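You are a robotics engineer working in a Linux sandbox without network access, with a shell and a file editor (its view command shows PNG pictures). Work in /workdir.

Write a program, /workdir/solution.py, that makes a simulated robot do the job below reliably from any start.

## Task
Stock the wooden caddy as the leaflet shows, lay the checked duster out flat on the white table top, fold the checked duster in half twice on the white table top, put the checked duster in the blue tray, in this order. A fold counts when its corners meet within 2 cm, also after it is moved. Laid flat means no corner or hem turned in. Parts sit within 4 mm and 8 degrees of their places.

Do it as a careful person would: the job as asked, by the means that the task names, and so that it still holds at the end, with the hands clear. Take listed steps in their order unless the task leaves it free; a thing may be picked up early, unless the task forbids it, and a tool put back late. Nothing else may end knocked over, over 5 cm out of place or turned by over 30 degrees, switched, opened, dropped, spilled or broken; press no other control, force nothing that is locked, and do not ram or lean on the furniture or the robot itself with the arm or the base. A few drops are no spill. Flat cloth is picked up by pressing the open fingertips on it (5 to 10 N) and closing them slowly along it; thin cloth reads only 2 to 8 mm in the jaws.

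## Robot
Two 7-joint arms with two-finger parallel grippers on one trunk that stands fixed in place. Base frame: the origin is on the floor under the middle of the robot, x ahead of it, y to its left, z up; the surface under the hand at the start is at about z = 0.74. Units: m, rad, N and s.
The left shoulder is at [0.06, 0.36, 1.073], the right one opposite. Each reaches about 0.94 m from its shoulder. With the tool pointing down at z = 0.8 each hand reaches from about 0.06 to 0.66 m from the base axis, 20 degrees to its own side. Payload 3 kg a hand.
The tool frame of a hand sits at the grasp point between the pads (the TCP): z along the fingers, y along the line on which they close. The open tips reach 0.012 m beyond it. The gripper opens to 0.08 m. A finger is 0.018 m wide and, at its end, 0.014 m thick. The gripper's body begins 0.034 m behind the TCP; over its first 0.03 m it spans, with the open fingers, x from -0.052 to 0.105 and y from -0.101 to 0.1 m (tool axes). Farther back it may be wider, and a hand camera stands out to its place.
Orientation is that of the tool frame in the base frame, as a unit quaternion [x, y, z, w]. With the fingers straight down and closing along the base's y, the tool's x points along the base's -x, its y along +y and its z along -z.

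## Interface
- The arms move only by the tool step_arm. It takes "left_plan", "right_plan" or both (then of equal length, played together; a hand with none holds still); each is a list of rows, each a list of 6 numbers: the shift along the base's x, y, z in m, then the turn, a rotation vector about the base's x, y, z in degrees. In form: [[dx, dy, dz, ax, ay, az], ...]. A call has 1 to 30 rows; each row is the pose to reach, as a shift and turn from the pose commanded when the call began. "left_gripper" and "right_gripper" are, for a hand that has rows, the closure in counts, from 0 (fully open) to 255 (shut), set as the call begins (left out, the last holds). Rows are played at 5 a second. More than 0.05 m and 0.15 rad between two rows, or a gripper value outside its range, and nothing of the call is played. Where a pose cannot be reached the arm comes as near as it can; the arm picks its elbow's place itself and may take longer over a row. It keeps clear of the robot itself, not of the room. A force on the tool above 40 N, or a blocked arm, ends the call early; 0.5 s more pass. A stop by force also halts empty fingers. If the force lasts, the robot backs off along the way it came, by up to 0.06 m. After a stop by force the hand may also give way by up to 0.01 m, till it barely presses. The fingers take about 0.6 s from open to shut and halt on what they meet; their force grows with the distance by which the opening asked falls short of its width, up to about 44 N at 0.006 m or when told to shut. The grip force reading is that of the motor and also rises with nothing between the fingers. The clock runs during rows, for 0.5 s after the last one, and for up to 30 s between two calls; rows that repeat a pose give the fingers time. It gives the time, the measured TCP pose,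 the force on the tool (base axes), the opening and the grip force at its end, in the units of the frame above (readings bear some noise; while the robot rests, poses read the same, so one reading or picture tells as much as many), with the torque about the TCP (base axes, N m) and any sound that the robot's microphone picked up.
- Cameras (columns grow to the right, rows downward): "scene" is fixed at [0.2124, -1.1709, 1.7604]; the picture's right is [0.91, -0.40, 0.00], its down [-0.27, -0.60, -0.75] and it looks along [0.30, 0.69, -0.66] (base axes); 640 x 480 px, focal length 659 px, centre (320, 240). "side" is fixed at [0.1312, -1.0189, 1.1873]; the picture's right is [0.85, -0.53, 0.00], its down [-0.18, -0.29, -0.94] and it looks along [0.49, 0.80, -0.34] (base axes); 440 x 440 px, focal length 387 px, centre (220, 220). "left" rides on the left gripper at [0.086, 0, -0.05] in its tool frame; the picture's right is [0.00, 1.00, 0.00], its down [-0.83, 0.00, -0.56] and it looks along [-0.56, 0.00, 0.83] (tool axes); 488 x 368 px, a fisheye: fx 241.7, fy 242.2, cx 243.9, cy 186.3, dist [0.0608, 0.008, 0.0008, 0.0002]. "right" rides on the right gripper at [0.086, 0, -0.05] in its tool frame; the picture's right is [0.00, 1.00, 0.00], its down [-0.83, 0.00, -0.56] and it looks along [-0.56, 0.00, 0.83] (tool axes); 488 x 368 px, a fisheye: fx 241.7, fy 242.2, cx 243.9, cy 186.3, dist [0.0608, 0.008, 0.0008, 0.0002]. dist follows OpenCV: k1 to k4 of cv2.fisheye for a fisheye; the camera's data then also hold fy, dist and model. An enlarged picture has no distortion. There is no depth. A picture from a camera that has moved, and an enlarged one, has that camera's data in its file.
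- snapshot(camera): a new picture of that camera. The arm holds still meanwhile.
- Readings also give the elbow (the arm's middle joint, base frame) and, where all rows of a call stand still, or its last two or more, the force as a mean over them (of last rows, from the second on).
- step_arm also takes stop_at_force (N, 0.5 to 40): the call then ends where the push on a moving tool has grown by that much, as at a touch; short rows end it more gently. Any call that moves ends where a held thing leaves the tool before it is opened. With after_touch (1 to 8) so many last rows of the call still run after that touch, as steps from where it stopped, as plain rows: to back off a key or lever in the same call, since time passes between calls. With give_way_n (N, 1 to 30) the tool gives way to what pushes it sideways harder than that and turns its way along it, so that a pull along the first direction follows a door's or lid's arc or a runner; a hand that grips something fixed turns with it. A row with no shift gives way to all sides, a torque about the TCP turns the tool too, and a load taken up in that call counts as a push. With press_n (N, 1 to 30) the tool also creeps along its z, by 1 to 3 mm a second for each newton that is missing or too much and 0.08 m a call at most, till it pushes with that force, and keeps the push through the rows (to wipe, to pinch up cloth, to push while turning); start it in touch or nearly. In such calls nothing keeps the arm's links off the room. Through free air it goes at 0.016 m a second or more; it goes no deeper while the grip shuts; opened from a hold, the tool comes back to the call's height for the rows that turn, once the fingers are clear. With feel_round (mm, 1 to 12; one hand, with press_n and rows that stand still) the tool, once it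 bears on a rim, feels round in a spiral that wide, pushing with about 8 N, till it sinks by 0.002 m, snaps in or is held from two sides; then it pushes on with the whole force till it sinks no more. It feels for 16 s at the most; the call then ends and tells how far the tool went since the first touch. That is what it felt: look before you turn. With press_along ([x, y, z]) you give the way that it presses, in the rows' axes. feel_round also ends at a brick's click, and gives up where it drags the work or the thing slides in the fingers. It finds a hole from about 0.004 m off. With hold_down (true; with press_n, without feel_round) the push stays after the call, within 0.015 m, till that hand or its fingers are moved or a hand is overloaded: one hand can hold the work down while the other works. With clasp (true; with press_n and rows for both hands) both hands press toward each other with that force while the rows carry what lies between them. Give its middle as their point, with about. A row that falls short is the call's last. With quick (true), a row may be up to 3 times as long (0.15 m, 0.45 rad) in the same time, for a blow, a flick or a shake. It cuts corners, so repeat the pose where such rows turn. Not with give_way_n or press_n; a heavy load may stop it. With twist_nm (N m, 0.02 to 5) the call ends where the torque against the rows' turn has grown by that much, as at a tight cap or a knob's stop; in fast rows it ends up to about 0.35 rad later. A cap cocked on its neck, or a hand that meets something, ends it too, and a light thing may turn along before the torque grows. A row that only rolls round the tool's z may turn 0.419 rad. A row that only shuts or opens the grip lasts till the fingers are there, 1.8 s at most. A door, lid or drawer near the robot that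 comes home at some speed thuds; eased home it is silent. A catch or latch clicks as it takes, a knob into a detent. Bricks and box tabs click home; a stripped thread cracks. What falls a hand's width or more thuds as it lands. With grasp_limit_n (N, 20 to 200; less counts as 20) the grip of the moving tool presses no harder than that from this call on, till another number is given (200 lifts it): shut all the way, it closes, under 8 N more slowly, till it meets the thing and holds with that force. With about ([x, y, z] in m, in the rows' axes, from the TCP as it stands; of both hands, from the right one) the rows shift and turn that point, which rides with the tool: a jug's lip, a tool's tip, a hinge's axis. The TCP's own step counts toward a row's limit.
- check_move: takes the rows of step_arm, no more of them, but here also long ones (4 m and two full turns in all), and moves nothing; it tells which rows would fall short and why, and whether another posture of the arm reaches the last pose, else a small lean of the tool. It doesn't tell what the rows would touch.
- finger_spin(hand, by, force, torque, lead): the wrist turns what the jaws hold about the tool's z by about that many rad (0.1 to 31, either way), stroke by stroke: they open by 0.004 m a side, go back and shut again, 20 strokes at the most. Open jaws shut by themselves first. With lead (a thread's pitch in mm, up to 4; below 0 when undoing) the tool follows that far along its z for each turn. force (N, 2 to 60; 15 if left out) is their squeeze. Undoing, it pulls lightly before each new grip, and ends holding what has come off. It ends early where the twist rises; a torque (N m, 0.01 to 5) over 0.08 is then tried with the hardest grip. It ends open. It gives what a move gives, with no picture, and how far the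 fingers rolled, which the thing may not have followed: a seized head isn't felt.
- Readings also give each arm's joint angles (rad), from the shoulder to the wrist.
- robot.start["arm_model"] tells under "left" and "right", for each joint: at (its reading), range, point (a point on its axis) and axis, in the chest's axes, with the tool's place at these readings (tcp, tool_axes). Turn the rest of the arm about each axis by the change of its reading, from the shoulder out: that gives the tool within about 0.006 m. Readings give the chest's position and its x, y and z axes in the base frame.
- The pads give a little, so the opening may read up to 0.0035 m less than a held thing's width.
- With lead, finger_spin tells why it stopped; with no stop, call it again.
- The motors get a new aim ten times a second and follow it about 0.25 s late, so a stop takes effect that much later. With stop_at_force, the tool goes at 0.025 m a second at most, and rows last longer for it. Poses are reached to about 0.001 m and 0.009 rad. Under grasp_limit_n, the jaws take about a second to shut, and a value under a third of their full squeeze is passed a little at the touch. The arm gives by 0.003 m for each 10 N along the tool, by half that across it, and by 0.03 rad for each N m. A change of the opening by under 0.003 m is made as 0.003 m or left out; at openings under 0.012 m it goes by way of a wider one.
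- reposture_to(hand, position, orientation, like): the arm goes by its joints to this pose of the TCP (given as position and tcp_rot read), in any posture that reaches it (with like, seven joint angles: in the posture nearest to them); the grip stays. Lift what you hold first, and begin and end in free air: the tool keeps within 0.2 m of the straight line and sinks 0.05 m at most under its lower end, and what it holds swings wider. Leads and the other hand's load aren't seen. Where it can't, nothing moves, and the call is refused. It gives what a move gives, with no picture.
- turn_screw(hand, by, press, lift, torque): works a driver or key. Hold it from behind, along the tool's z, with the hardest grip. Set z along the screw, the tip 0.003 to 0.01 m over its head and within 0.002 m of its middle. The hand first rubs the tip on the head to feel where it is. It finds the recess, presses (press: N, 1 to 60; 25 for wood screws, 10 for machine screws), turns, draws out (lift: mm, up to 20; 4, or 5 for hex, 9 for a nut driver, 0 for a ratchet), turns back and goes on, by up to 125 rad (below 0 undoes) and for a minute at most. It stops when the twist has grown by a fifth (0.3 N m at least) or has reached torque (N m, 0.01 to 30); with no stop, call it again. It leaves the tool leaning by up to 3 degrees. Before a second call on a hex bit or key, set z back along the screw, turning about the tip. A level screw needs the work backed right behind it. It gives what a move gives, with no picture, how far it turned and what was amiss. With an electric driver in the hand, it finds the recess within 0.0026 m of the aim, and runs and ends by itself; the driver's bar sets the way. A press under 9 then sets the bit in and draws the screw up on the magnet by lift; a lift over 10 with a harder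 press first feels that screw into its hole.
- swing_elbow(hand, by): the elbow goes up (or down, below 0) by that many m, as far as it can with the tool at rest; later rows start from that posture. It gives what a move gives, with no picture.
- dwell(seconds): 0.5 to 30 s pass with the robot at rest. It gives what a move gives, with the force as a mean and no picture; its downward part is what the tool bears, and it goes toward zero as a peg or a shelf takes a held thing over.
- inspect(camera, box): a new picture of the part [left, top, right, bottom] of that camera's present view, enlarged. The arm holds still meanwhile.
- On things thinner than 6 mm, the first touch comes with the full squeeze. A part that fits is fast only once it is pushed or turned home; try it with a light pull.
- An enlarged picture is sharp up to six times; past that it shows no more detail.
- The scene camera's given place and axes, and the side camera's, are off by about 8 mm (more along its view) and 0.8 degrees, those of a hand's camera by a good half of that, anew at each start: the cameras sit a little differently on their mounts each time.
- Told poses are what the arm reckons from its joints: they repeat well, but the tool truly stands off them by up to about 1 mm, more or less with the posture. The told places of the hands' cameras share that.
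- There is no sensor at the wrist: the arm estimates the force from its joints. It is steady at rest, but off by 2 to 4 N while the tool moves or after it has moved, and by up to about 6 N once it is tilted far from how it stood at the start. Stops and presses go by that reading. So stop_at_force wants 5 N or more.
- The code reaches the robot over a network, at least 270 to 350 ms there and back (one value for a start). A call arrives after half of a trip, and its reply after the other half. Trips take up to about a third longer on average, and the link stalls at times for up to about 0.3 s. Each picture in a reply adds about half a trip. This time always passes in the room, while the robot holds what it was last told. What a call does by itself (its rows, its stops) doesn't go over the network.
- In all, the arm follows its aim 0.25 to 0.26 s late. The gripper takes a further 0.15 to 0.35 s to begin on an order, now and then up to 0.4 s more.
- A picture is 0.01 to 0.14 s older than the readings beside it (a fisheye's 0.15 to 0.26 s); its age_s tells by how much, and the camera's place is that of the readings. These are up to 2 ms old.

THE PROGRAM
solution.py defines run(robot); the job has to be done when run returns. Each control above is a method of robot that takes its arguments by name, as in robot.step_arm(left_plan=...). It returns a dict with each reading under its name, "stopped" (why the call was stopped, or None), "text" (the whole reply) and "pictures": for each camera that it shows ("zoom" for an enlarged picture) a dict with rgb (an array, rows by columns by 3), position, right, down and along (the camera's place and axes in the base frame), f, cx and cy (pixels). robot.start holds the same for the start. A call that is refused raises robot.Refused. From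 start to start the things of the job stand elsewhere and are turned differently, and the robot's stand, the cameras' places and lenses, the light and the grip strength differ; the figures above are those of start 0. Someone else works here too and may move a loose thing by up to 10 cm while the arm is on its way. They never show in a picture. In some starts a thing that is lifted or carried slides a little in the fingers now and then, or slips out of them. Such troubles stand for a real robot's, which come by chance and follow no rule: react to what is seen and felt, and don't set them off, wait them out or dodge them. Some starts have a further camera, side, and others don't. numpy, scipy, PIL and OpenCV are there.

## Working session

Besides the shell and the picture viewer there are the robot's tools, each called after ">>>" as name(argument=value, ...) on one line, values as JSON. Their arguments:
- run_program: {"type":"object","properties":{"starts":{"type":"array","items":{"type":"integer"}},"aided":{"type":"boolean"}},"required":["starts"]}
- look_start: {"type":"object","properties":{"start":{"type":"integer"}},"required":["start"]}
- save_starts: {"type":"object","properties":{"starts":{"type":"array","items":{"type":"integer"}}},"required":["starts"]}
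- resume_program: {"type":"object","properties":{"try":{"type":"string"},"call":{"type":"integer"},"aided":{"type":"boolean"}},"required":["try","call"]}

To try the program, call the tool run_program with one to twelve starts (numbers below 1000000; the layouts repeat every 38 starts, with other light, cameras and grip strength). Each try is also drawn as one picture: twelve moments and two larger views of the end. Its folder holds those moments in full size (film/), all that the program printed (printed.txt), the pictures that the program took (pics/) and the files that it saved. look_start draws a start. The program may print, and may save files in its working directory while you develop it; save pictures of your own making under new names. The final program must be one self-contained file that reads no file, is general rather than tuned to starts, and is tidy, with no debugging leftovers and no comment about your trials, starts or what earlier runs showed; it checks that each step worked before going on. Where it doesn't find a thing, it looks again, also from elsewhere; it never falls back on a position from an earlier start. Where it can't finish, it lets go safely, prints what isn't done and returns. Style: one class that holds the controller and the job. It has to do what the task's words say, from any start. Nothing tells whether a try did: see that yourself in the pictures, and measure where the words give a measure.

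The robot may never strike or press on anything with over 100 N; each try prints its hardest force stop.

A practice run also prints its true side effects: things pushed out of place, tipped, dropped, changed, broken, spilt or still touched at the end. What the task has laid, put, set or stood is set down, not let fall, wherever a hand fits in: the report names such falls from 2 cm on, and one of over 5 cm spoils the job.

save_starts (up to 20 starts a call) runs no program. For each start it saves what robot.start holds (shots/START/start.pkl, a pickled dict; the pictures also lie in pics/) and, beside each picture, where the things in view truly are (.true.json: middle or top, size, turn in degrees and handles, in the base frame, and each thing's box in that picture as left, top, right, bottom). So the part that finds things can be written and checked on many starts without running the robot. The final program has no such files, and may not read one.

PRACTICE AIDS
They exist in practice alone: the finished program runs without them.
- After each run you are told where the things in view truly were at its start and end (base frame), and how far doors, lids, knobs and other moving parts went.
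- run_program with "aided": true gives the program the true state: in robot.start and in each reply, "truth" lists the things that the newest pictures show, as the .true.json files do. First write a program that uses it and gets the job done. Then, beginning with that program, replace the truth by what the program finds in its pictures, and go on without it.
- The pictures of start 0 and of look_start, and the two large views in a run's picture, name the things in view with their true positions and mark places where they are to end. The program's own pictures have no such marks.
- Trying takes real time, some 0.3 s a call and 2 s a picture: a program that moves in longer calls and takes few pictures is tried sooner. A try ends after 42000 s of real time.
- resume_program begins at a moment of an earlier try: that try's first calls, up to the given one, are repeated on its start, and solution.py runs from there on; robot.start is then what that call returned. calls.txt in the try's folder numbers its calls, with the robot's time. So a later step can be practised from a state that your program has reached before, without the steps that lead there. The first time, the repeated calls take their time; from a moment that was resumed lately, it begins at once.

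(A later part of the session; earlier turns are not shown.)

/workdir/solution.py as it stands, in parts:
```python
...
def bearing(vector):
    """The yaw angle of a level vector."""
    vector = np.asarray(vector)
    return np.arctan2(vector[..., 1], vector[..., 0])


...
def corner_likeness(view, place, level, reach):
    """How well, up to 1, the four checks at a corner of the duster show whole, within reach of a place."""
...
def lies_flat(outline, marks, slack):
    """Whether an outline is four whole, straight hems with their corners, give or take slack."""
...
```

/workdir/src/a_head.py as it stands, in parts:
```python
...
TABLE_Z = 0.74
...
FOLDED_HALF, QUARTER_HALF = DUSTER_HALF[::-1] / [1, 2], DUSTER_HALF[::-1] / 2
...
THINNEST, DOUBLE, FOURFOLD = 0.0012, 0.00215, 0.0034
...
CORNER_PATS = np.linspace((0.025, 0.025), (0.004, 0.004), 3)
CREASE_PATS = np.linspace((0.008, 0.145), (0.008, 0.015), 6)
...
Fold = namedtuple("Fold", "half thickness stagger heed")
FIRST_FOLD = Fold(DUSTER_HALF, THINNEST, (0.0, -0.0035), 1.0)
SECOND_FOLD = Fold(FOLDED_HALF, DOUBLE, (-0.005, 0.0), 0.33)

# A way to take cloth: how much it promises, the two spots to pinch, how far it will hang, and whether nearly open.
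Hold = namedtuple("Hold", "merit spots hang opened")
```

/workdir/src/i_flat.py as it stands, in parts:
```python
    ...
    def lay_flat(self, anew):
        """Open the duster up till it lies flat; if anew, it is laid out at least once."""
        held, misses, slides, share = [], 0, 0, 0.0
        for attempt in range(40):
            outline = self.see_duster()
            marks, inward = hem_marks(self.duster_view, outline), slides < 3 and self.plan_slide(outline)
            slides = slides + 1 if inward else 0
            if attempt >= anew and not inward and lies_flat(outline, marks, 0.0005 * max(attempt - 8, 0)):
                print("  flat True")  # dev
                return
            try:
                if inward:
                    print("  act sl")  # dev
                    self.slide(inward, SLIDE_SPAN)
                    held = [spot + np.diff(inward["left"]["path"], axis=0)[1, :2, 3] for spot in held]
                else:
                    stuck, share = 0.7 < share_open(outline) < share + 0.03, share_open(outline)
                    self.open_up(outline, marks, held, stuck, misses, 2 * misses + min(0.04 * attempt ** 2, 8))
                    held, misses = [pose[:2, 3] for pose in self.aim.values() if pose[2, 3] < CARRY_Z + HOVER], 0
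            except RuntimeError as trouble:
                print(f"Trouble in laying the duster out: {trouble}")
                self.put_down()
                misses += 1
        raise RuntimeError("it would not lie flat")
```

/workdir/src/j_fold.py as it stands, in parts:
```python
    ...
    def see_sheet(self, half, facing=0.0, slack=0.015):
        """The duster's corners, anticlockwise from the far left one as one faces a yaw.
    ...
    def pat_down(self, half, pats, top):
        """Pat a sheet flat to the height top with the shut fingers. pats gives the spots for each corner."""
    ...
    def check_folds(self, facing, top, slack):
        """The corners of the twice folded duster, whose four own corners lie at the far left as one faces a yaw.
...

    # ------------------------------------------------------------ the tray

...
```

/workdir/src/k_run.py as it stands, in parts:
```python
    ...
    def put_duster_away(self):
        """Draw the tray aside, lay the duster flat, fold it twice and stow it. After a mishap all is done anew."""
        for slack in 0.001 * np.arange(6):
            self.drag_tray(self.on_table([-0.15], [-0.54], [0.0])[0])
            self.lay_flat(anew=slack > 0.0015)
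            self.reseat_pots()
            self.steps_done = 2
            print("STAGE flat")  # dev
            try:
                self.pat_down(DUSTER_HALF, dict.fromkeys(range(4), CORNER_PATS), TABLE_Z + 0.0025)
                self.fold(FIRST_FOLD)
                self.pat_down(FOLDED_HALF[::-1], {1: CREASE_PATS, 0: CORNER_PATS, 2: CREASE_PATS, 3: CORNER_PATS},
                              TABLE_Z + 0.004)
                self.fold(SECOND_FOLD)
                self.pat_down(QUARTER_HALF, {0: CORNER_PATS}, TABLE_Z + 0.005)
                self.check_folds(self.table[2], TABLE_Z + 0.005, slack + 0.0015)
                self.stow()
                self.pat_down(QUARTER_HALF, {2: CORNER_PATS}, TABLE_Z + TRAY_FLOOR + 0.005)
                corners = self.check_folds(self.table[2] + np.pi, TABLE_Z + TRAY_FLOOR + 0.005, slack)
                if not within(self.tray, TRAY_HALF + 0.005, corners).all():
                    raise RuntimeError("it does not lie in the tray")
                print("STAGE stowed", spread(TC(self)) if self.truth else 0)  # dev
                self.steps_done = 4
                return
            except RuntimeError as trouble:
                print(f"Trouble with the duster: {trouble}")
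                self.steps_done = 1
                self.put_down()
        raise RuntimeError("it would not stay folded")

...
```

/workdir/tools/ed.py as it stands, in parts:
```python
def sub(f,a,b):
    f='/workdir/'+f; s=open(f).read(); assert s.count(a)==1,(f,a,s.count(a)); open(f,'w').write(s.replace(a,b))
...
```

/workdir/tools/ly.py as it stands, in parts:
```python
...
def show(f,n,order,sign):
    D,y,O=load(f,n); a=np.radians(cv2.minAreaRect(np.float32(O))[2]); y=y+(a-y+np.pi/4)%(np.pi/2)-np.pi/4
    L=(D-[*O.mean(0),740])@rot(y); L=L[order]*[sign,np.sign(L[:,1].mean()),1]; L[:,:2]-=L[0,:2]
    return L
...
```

```bash
cd /workdir && cat src/h_cloth.py; grep -n "def corner_likeness" -A32 src/b_geometry.py
```

```text
    # ------------------------------------------------------------ handling cloth

    def free_room(self, points, overhang=0.0):
        """How far points lie from the things on the table and from its edge, which they may pass by overhang."""
        raster = level_grid(self.table, 0.85, 0.005, TABLE_Z)[..., :2]
        things = [block(self.tray, TRAY_HALF, TABLE_Z), *self.obstacles()]
        room = np.min([(TABLE_HALF + overhang - np.abs(to_local(self.table, raster))).min(-1),
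                       *(side_gap(thing, raster) for thing in things)], 0)
        cells = np.moveaxis((points - raster[0, 0]) / 0.005, -1, 0)[::-1]
        return ndimage.map_coordinates(room, cells, order=1, cval=-1)

    def work_spot(self, left=0.0, clear=0.42):
        """The middle of the room for the duster: before the robot or to the left of that, but clear of the caddy."""
        along = min(to_local(self.table, [0.55, left])[1], to_local(self.table, self.caddy)[1] - clear)
        return to_base(self.table, [-0.18, along])

    def reaching(self, hand, position, yaw, lean):
        """A tool pose that leans toward yaw by lean, tilted outward or inward as far as the arm needs."""
        shoulder = self.arms[hand]["points"][0]
        for tilt in np.arange(0.0, 0.9, 0.06) * np.sign(length(position[:2] - shoulder[:2]) - 0.45):
            pose = tool_pose(position, yaw, lean * heading(yaw) + tilt * unit(position[:2] - shoulder[:2]))
            hub, fingers = transform(pose, [0, 0, -0.207]) - shoulder, pose[:3, 2]
            if 0.23 < length(hub - 0.088 * unit(hub - fingers * (hub @ fingers))) < 0.695:
                break
        return pose

    def plan_pinches(self, tracks, opening, leaning=np.inf, pressed=(0,)):
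        """Plan for hands to come down on the first place of their tracks, follow them and rise from the last.

        A track's rows are x, y, yaw and z; the jaws close across the yaw. A hand may lean in the first rows.
        In the pressed rows its fingertips are level, and its arm is stretched far enough to press gently.
        """
        choices = {}
        for hand, track in tracks.items():
            if pressed and length(track[0, :2] - self.shoulder(hand)) < PRESS_REACH:
                return None
            choices[hand] = []
            for flip, lean in grid([0.0, np.pi], [0.0, 0.2, -0.2, 0.4, -0.4, 0.6]):
                path = [self.reaching(hand, row[[0, 1, 3]], row[2] + flip, lean * (k < leaning))
                        for k, row in enumerate(track)]
                path = [shifted(pose, 0.035 * abs(pose[2, 1])) for pose in path]
                for k in pressed:
                    path[k] = tool_pose(track[k, [0, 1, 3]], track[k, 2] + flip, lean * heading(track[k, 2] + flip))
                choices[hand].append((2 * abs(lean) + 20 * abs(path[0][2, 1]),
                                      [shifted(path[0], HOVER), *path, shifted(path[-1], HOVER)]))
        return self.plan(choices, opening, 0.005)

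    def follow(self, plan, first, last, step, **options):
        """Take the hands through a stretch of their planned paths."""
        return self.move({hand: way["path"][first:last] for hand, way in plan.items()}, step, **options)

    def nudge(self, shifts, step=0.01, **options):
        """Shift hands, each by its own level vector and, if a third number is given, upward."""
        return self.move({hand: [shifted(self.aim[hand], sum(shift[2:]), shift)] for hand, shift in shifts.items()},
                         step, **options)

    def bear_down(self, hands):
        """Feel gently for the cloth and press the fingertips on it. Returns whether all hands found it.

        Fingers chatter where they press hard on thin cloth, and jam on the bare table, so they keep just off that.
        """
        shifts = {}
        for hand in hands:
            self.nudge({hand: (0, 0, -0.012)}, 0.0015, stop_at_force=5)
            thickness = tip_height(self.pose(hand), self.opening(hand) / 2) - TABLE_Z
            shifts[hand] = (0, 0, 0.0008 if thickness < 0.0007 else -min(0.0008 + 0.35 * thickness, 0.003))
        self.nudge(shifts, settle=2, stop_at_force=40)
        if max(shifts.values())[2] > 0: print("Trouble bare")  # dev
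        return all(up < 0 for _, _, up in shifts.values())

    def ease_off(self, hands):
        """Take the push off the fingertips."""
        self.nudge(dict.fromkeys(hands, (0, 0, 0.009)), 0.02, settle=2)
        self.aim.update({hand: self.pose(hand) for hand in hands})

    def slide(self, plan, opening):
        """Press the fingertips on the duster and slide it as planned, or as far as it goes easily. Gives its turn."""
        self.come_down(plan, opening)
        if self.bear_down(plan):
            self.move({hand: [shifted(pose, self.aim[hand][2, 3] - pose[2, 3]) for pose in way["path"][2:-1]]
                       for hand, way in plan.items()}, 0.005, stop_at_force=25)
            if self.readings["stopped"]: print("Trouble slide stopped")  # dev
        self.ease_off(plan)
        self.withdraw(plan)
        return next(turn_between(way["path"][1], self.aim[hand])[2] for hand, way in plan.items())

    def come_down(self, plan, opening):
        """Bring the open fingers down to the first place of a plan."""
        self.take_up(plan)
        self.move({hand: [way["path"][0], *(shifted(way["path"][1], up) for up in (0.014, 0.005, 0.0))]
                   for hand, way in plan.items()}, 0.025, opening=opening)

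    def take_hold(self, plan, opening):
        """Come down round a rigid thing as planned and shut the jaws on it. Tells whether they got there."""
        self.take_up(plan)
        self.move({hand: [way["path"][0], shifted(way["path"][1], 0.03)] for hand, way in plan.items()},
                  opening=opening)
        if self.follow(plan, 1, 2, 0.005, stop_at_force=8):
            return False
        self.set_jaws(plan, 0.0, grasp_limit_n=200)
        return True

    def pinch(self, plan, opening):
        """Pinch up cloth where a plan comes down. A hand that misses it tries once more, with its jaws wider."""
        self.come_down(plan, opening)
        self.gather(plan)
        for hand in plan:
            if self.opening(hand) < THINNEST:
                print("Trouble repinch")  # dev
                self.set_jaws([hand], WIDE_SPAN)
                self.gather([hand])
        self.check_hold(plan)

    def gather(self, hands):
        """Press the open fingertips on the cloth just under them and shut them along it."""
        self.bear_down(hands)
        if self.set_jaws(hands, 0.0, grasp_limit_n=200, stop_at_force=30):
            self.set_jaws(hands, 0.0)
        self.ease_off(hands)

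    def check_hold(self, hands):
        """Make sure that hands have cloth in their jaws."""
        if min(map(self.opening, hands)) < THINNEST:
            raise RuntimeError("it is not in the fingers")

    def withdraw(self, hands):
        """Raise hands off the cloth, and a little apart if they are two."""
        middle = np.mean([self.aim[hand][:2, 3] for hand in hands], 0)
        self.move({hand: [shifted(self.aim[hand], 0.7 * HOVER),
                          shifted(self.aim[hand], HOVER, 0.025 * unit(self.aim[hand][:2, 3] - middle))]
                   for hand in hands}, 0.025, exact=False)

    def let_go(self, hands, opening):
        """Open the jaws and rise."""
        self.set_jaws(hands, opening)
        self.move({hand: [shifted(self.aim[hand], HOVER)] for hand in hands}, 0.025, exact=False)

    def put_down(self):
        """After a mishap, bring what the hands still hold well over the table, lower it and let go."""
        hands = [hand for hand in HANDS
                 if self.opening(hand) < 0.02 or self.aim[hand][2, 3] < CARRY_Z or len(self.load[hand])]
        if any(THINNEST < self.opening(hand) < 0.02 or len(self.load[hand]) for hand in hands):
            for up, aside in ((0.0, 0.0), (0.06, 0.0), (0.0, 0.1), (0.0, -0.1)):
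                spots = np.array([self.aim[hand][:3, 3] for hand in hands])
                inward = max(0.2 - TABLE_HALF[0] - to_local(self.table, spots)[:, 0].max(), 0)
                with suppress(RuntimeError):
                    self.nudge(dict.fromkeys(hands, (0, 0, max(PINCH_Z + 0.01 - spots[:, 2].min(), 0))), exact=False)
                    self.nudge(dict.fromkeys(hands, to_base([0, 0, self.table[2]], [inward, aside, up])), 0.025)
                    break
            spots = np.array([self.aim[hand][:3, 3] for hand in hands])
            low = PINCH_Z + 0.03 if self.free_room(spots[:, :2], 0.2).min() > 0.1 else CARRY_Z
            with suppress(RuntimeError):
                self.nudge(dict.fromkeys(hands, (0, 0, min(low - spots[:, 2].min(), 0))), 0.025)
        for hand in hands:
            with suppress(RuntimeError):
                self.let_go([hand], TIP_SPAN)

    def lay_track(self, hold, end, hang, kind, heights):
        """Rows of x, y, yaw and z along which cloth is lifted at hold and drawn out flat to end.

        Either its tail is set on the table, or all of it is lowered before the table and drawn "in" over the edge.
        heights tell how far it rises straight up, how high it is drawn along and how high that ends.
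        """
        rise, low, last = heights
        if kind == "in":
            edge = to_local(self.table, end)[0] + TABLE_HALF[0]
            slope = [(edge + 0.05, hang + 0.015), (edge + 0.05, low + 0.02), (edge, low), (0.05, low)]
        else:
            landed = (hang - 0.065, hang - 0.035) if kind == "out" else (0.6 * hang + 0.7 * DRAG, 0.7 * hang)
            slope = [(hang + DRAG, hang + 0.015), landed, (0.13, 0.11), (0.06, 0.05)]
        way = to_base(end, [-slope[0][0], 0.0, end[2]]) - hold
        aloft = hold + way * [[0.0, 0.0, 0.0], [0.25, 0.25, 0.6], [0.6, 0.6, 1.0]]
        rows = [[*place, PINCH_Z + up + 0.015] for place, up in zip(aloft, (rise, (rise + 2 * hang) / 3, hang))]
        slope += [(0.005, low), (0.0, last)]
        return np.array(rows + [[*to_base(end, [-back, 0.0, end[2]]), PINCH_Z + up] for back, up in slope])

    def lay_ends(self, grip, hang, width, kind, goal):
        """The places to which a grip may draw cloth, and how ill each suits for room, reach and its goal.

        It is drawn "in" over the table's edge, "out" till its leading hem has passed the edge, or just "on" the table.
        """
        depth, spares, yaws = {"in": (hang + EDGE_GAP, np.arange(-0.03, 0.14, 0.01), [0]),
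                               "out": (-0.015, np.zeros(1), [180]),
                               "on": (0.04, np.arange(0.0, 0.5, 0.02), range(-180, 180, 10))}[kind]
        ends = self.on_table(depth + spares - TABLE_HALF[0], np.arange(-0.6, 0.6, 0.02), np.radians(yaws))
        cloth = grid(np.linspace(-hang - DRAG - 0.1 * (kind == "out"), 0.03, 8), np.linspace(-0.5, 0.5, 7) * width)
        room = self.free_room(to_base(ends[:, None], cloth), kind != "on").reshape(-1, 8, 7)
        costs = 2 * np.exp(-room[:, 1:].min((1, 2)) / 0.025) + 3 * length(to_base(ends, [-0.45 * hang, 0.0]) - goal)
        spares = to_local(self.table, ends)[:, 0] + TABLE_HALF[0] - depth
        costs += np.exp(-room.min((1, 2)) / 0.03) * (kind != "in")
        costs += np.maximum(5 * spares, -15 * spares) * (kind != "on")
        for (hand, pinch), (back, least, most) in itertools.product(grip.items(), (
                (0.0, 0.25, 0.815), (hang - INSET, 0.42, 0.9), (hang + DRAG, 0.25, 0.9))):
            arm = to_base(ends, pinch[:2] - [back, 0]) - self.shoulder(hand)
            costs += 30 * ((length(arm) - 0.7).clip(0) ** 2 + (least - length(arm)).clip(0) + (length(arm) > most))
            if len(grip) == 2:
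                askew = wrap(ends[:, 2] + bearing(pinch[:2]) - bearing(arm))
                costs += 100 * (0.12 + 0.2 * back - SIDE[hand] * 2 * length(pinch[:2]) * askew).clip(0) ** 2
        return ends, costs

    def plan_lay(self, grips, hang, width, opening, heights, goal=None):
        """Plan to lift cloth and draw it out flat where there is most room. Gives the cost, the plan and its end.

        grips are the (hold, grip, kinds) to choose from: the hold (x, y, yaw, z) faces the way the cloth is to be
        drawn, the grip gives each hand's pinch (x, y, yaw) in its frame, and kinds tells what each kind of lay costs.
        """
        options = []
        for hold, grip, kinds in grips:
            start = self.plan_pinches(tracks_of(grip, hold[None]), opening)
            for kind in kinds if start else ():
                ends, costs = self.lay_ends(grip, hang, width, kind, self.work_spot() if goal is None else goal)
                facing = bearing(grip["left"][:2]) - np.pi / 2 if len(grip) == 2 else -hold[2]
                turns = wrap(ends[:, 2] + facing) - wrap(hold[2] + facing)
                costs += kinds[kind] + 0.15 * np.abs(turns) + self.cost_of(start)
                for _ in range(6 if kind == "on" else 3):
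                    best = costs.argmin()
                    end = np.r_[ends[best, :2], hold[2] + turns[best]]
                    tracks = tracks_of(grip, np.vstack([hold, self.lay_track(hold[:3], end, hang, kind, heights)]))
                    options += [(costs[best], end, tracks, np.inf, kind), (costs[best] + 2, end, tracks, 3, kind)]
                    costs[length(ends[:, :2] - ends[best, :2]) + 0.15 * np.abs(turns - turns[best]) < 0.055] = np.inf
        for cost, end, tracks, leaning, kind in sorted(options, key=lambda option: option[0])[:20]:
            plan = cost < 25 and self.plan_pinches(tracks, opening, leaning)
            if plan:
                print("  lay", round(cost, 2), *tracks, end, kind, leaning, round(self.cost_of(plan), 1))  # dev
                return cost, plan, end
        raise RuntimeError("the hands cannot lay it out")
323:def corner_likeness(view, place, level, reach):
324-    """How well, up to 1, the four checks at a corner of the duster show whole, within reach of a place."""
325-    offsets = grid(*[np.arange(-0.002, reach, 0.001)] * 2, np.arange(-2, 3) * 0.06 + place[2])
326-    places = to_base(place, offsets[length(offsets[:, :2].clip(0)) < reach])
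327-    patch = grid(*[np.arange(0.002, 0.031, 0.002)] * 2)
328-    points = at_height(to_base(places[:, None], patch), level)
329-    tones = np.nan_to_num(sample(view, points, redness(view["image"]).clip(-0.05)))
330-    stripes = np.clip(3 * np.cos(2 * np.pi * (patch - [HEM_STRIPE, 0.004]) / CHECK), -1, 1)
331-    stripes = (stripes - stripes.mean(0)) / stripes.std(0) / len(patch)
332-    return (np.abs(tones @ stripes).sum(1) / (np.sqrt(2) * tones.std(1) + 1e-6)).max()
333-
334-
335-def hems_of(outline, marks):
336-    """The stretches of hem in an outline: their points, and at which of their two ends they meet another squarely."""
337-    kinds = np.round(ndimage.median_filter(marks, 21, mode="wrap")).clip(-1, 1)
338-    square, cut = np.zeros(len(outline), bool), 0
339-    for tip in tips_of(outline):
340-        cut = length(outline - tip[:2]).argmin()
341-        sides = (cut + np.outer([1, -1], np.arange(30))) % len(outline)
342-        kinds[sides[:, :15]], kinds[cut] = kinds[sides[:, 15:16]], 0
343-        square[sides[:, 1]] = abs(tip[3] - np.pi / 2) < 0.45 and np.abs(marks[sides[:, 14:]].mean(1)).min() > 0.55
344-    runs = [list(run) for kind, run in itertools.groupby(np.roll(np.arange(len(outline)), -cut), kinds.item) if kind]
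345-    return [(outline[run], square[[run[0], run[-1]]]) for run in runs]
346-
347-
348-def share_open(outline):
349-    """The share of the whole duster that an outline takes in."""
350-    return cv2.contourArea(np.float32(outline)) / np.prod(2 * DUSTER_HALF)
351-
352-
353-def holds_of(view, outline, marks, table):
354-    """Ways to take cloth with two hands, so that it hangs more open: by a hem, the longer the better, or by tips.
355-
```

```bash
cd /workdir && grep -n "self.folded" src/*.py; grep -n "def __init__" -A26 src/c_control.py; grep -n "def lies_flat" -A22 src/b_geometry.py; grep -n "check_folds" -r src dev tools | head -20
```

```text
src/c_control.py:17:        self.folded, self.knocks, self.steps_done = False, 0, 0
src/i_flat.py:98:                 for hold in holds_of(self.duster_view, outline, marks, self.table) if not self.folded]
src/i_flat.py:111:            self.trail(tips, FULL_OPEN if self.folded else span)
src/i_flat.py:112:        self.folded = False
src/j_fold.py:247:        self.folded = True
7:    def __init__(self, robot):
8-        self.robot = robot
9-        self.readings = dict(robot.start)
10-        self.arms = {hand: self.arm_model(hand) for hand in HANDS}
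11-        self.aim = {hand: self.pose(hand) for hand in HANDS}
12-        self.mount = {hand: np.eye(4) for hand in HANDS}
13-        self.rest, self.gains = {}, {}
14-        self.saved = {}  # dev
15-        self.table = self.tray = self.leaflet = self.caddy = self.duster = self.duster_view = None
16-        self.loose, self.seated, self.heap, self.blocked = [], [], [], []
17-        self.folded, self.knocks, self.steps_done = False, 0, 0
18-        self.dice = np.random.default_rng(0)
19-        self.spans, self.caddy_shift = dict.fromkeys(HANDS, FULL_OPEN - JAW_PLAY), np.zeros(2)
20-        self.load = dict.fromkeys(HANDS, NO_LOAD)
21-
22-    # ------------------------------------------------------------ readings and moves
23-
24-    def pose(self, hand):
25-        """The measured pose of a hand."""
26-        return rigid(Rotation.from_quat(self.readings[hand + "_tcp_rot"]).as_matrix(),
27-                     self.readings[hand + "_position"])
28-
29-    def joints(self, hand):
30-        """The measured joint angles of an arm."""
31-        return np.array(self.readings[hand + "_joint angles"], float)
32-
33-    def opening(self, hand):
414:def lies_flat(outline, marks, slack):
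415-    """Whether an outline is four whole, straight hems with their corners, give or take slack."""
416-    corners = corners_of(outline, DUSTER_HALF)
417-    excess = length(corners - np.roll(corners, -1, 0)) - np.tile(2 * DUSTER_HALF, 2)
418-    ways = outline - along_sides(corners, 14)[:, None]
419-    misses, marks = length(ways).min(1), marks[length(ways).argmin(1)].reshape(-1, 4)[1:-1]
420-    print("  lies", np.round(np.r_[excess, misses[:4].max(), misses[4:-4].max()] * 1000), marks.mean(0).round(2))  # dev
421-    return (np.abs(excess - 0.002).max() < 0.012 + slack and misses.max() < 0.012 + slack / 2
422-            and (marks.mean(0)[:2] * marks.mean(0)[2:]).max() < 25 * slack - 0.4)
423-
424-
425-def tracks_of(grip, rows):
426-    """Each hand's rows of x, y, yaw and z, as a grip (each hand's place in it) goes along rows."""
427-    return {hand: np.c_[to_base(rows[:, :3], place[:2]), rows[:, 2] + place[2], rows[:, 3]]
428-            for hand, place in grip.items()}
429-
430-
431-def ring_mean(image, inner, outer):
432-    """At each pixel, the mean of an image between two radii (in pixels)."""
433-    distance = length(level_grid((0, 0), outer + 1, 1, 0))
434-    ring = np.clip(np.minimum(outer - distance, distance - inner) + 0.5, 0, 1)
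435-    return cv2.filter2D(image, -1, ring / ring.sum())
436-
src/k_run.py:29:                self.check_folds(self.table[2], TABLE_Z + 0.005, slack + 0.0015)
src/k_run.py:32:                corners = self.check_folds(self.table[2] + np.pi, TABLE_Z + TRAY_FLOOR + 0.005, slack)
src/j_fold.py:257:    def check_folds(self, facing, top, slack):
```

```bash
cd /workdir && python3 - <<'PY'
exec(open('tools/ed.py').read())
s=open('src/j_fold.py').read()
a=s.index('    def check_folds(')
b=s.index('    # ------------------------------------------------------------ the tray')
new='''    def check_folds(self, stack, facing, top, slack):
        """The corners of the duster, folded to a stack, anticlockwise from the far left one as one faces a yaw.

        Where its own corners meet, its outline is no larger than due, and the top layer's lie close to its tips.
        """
        corners = self.see_sheet(stack.half, facing, 0.0095 + slack)
        for k in stack.tips:
            tip = [*corners[k], bearing(corners[k - 3] - corners[k])]
            likeness = corner_likeness(self.duster_view, tip, top, 0.0135 + slack)
            print("  weave", likeness, likeness)  # dev
            if likeness < stack.likeness - 10 * slack:
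                raise RuntimeError("its corners do not meet")
        return corners

'''
open('src/j_fold.py','w').write(s[:a]+new+s[b:])
sub('src/a_head.py','''SECOND_FOLD = Fold(FOLDED_HALF, DOUBLE, (-0.005, 0.0), 0.33)
''','''SECOND_FOLD = Fold(FOLDED_HALF, DOUBLE, (-0.005, 0.0), 0.33)

# What a fold makes: its half sides, the tips at which the duster's corners meet, and how well those must show.
Stack = namedtuple("Stack", "half tips likeness")
HALVES, QUARTERS = Stack(FOLDED_HALF[::-1], (0, 3), 0.83), Stack(QUARTER_HALF, (0,), 0.88)
''')
sub('src/k_run.py','''                self.pat_down(FOLDED_HALF[::-1], {1: CREASE_PATS, 0: CORNER_PATS, 2: CREASE_PATS, 3: CORNER_PATS},
                              TABLE_Z + 0.004)
''','''                self.pat_down(HALVES.half, {1: CREASE_PATS, 0: CORNER_PATS, 2: CREASE_PATS, 3: CORNER_PATS},
                              TABLE_Z + 0.004)
                self.check_folds(HALVES, self.table[2], TABLE_Z + 0.004, slack)
''')
sub('src/k_run.py','self.check_folds(self.table[2], TABLE_Z + 0.005, slack + 0.0015)','self.check_folds(QUARTERS, self.table[2], TABLE_Z + 0.005, slack + 0.0015)')
sub('src/k_run.py','self.check_folds(self.table[2] + np.pi,','self.check_folds(QUARTERS, self.table[2] + np.pi,')
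sub('src/c_control.py','self.folded, self.knocks, self.steps_done = False, 0, 0','self.folded, self.flat_slack, self.knocks, self.steps_done = False, 0.0, 0, 0')
sub('src/i_flat.py','''            if attempt >= anew and not inward and lies_flat(outline, marks, 0.0005 * max(attempt - 8, 0)):
''','''            self.flat_slack = max(self.flat_slack, 0.0005 * (attempt - 8))
            if attempt >= anew and not inward and lies_flat(outline, marks, self.flat_slack):
''')
PY
tools/final.sh; awk 'length>120' solution.py | head; grep -n "# dev" solution.py | head; wc -l solution.py; python3 -m pyflakes solution.py 2>&1 | head; diff solution.py solution_125.py
```

```text
2754 solution.py
python3.13: No module named pyflakes
101,104d100
< # What a fold makes: its half sides, the tips at which the duster's corners meet, and how well those must show.
< Stack = namedtuple("Stack", "half tips likeness")
< HALVES, QUARTERS = Stack(FOLDED_HALF[::-1], (0, 3), 0.83), Stack(QUARTER_HALF, (0,), 0.88)
< 
462,465c458
<     """Ways to take cloth with two hands, so that it hangs more open: by a hem, the longer the better, or by tips.
< 
<     A sheet that lies too narrow may hide a strip under a side, so it does not count as open when taken there.
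<     """
---
>     """Ways to take cloth with two hands, so that it hangs more open: by a hem, the longer the better, or by tips."""
486,488c479
<             across = unit(leftward(points[0] - points[-1]))
<             hides = np.ptp(outline @ across) < 0.295 and abs(across @ heading(table[2])) < 0.75
<             holds.append(Hold(merit, np.array(spots), hang, opened and run > 0.295 and not hides))
---
>             holds.append(Hold(merit, np.array(spots), hang, opened and run > 0.295))
740c731
<         self.folded, self.flat_slack, self.knocks, self.steps_done = False, 0.0, 0, 0
---
>         self.folded, self.knocks, self.steps_done = False, 0, 0
2341,2342c2332
<             self.flat_slack = max(self.flat_slack, 0.0005 * (attempt - 8))
<             if attempt >= anew and not inward and lies_flat(outline, marks, self.flat_slack):
---
>             if attempt >= anew and not inward and lies_flat(outline, marks, 0.0005 * max(attempt - 8, 0)):
2599,2600c2589,2590
<     def check_folds(self, stack, facing, top, slack):
<         """The corners of the duster, folded to a stack, anticlockwise from the far left one as one faces a yaw.
---
>     def check_folds(self, facing, top, slack):
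>         """The corners of the twice folded duster, whose four own corners lie at the far left as one faces a yaw.
2602c2592
<         Where its own corners meet, its outline is no larger than due, and the top layer's lie close to its tips.
---
>         Where those meet, its outline is no larger than a quarter, and the top layer's corner lies close to its tip.
2604,2609c2594,2598
<         corners = self.see_sheet(stack.half, facing, 0.0095 + slack)
<         for k in stack.tips:
<             tip = [*corners[k], bearing(corners[k - 3] - corners[k])]
<             likeness = corner_likeness(self.duster_view, tip, top, 0.0135 + slack)
<             if likeness < stack.likeness - 10 * slack:
<                 raise RuntimeError("its corners do not meet")
---
>         corners = self.see_sheet(QUARTER_HALF, facing, 0.0095 + slack)
>         tip = [*corners[0], bearing(corners[1] - corners[0])]
>         likeness = corner_likeness(self.duster_view, tip, top, 0.0135 + slack)
>         if likeness < 0.88 - 10 * slack:
>             raise RuntimeError("its corners do not meet")
2708c2697
<                 self.pat_down(HALVES.half, {1: CREASE_PATS, 0: CORNER_PATS, 2: CREASE_PATS, 3: CORNER_PATS},
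---
>                 self.pat_down(FOLDED_HALF[::-1], {1: CREASE_PATS, 0: CORNER_PATS, 2: CREASE_PATS, 3: CORNER_PATS},
2710d2698
<                 self.check_folds(HALVES, self.table[2], TABLE_Z + 0.004, slack)
2713c2701
<                 self.check_folds(QUARTERS, self.table[2], TABLE_Z + 0.005, slack + 0.0015)
---
>                 self.check_folds(self.table[2], TABLE_Z + 0.005, slack + 0.0015)
2716c2704
<                 corners = self.check_folds(QUARTERS, self.table[2] + np.pi, TABLE_Z + TRAY_FLOOR + 0.005, slack)
---
>                 corners = self.check_folds(self.table[2] + np.pi, TABLE_Z + TRAY_FLOOR + 0.005, slack)
```

```bash
cd /workdir && cp -r src src_126 && cp solution.py solution_126.py
```

```text
(no output)
```

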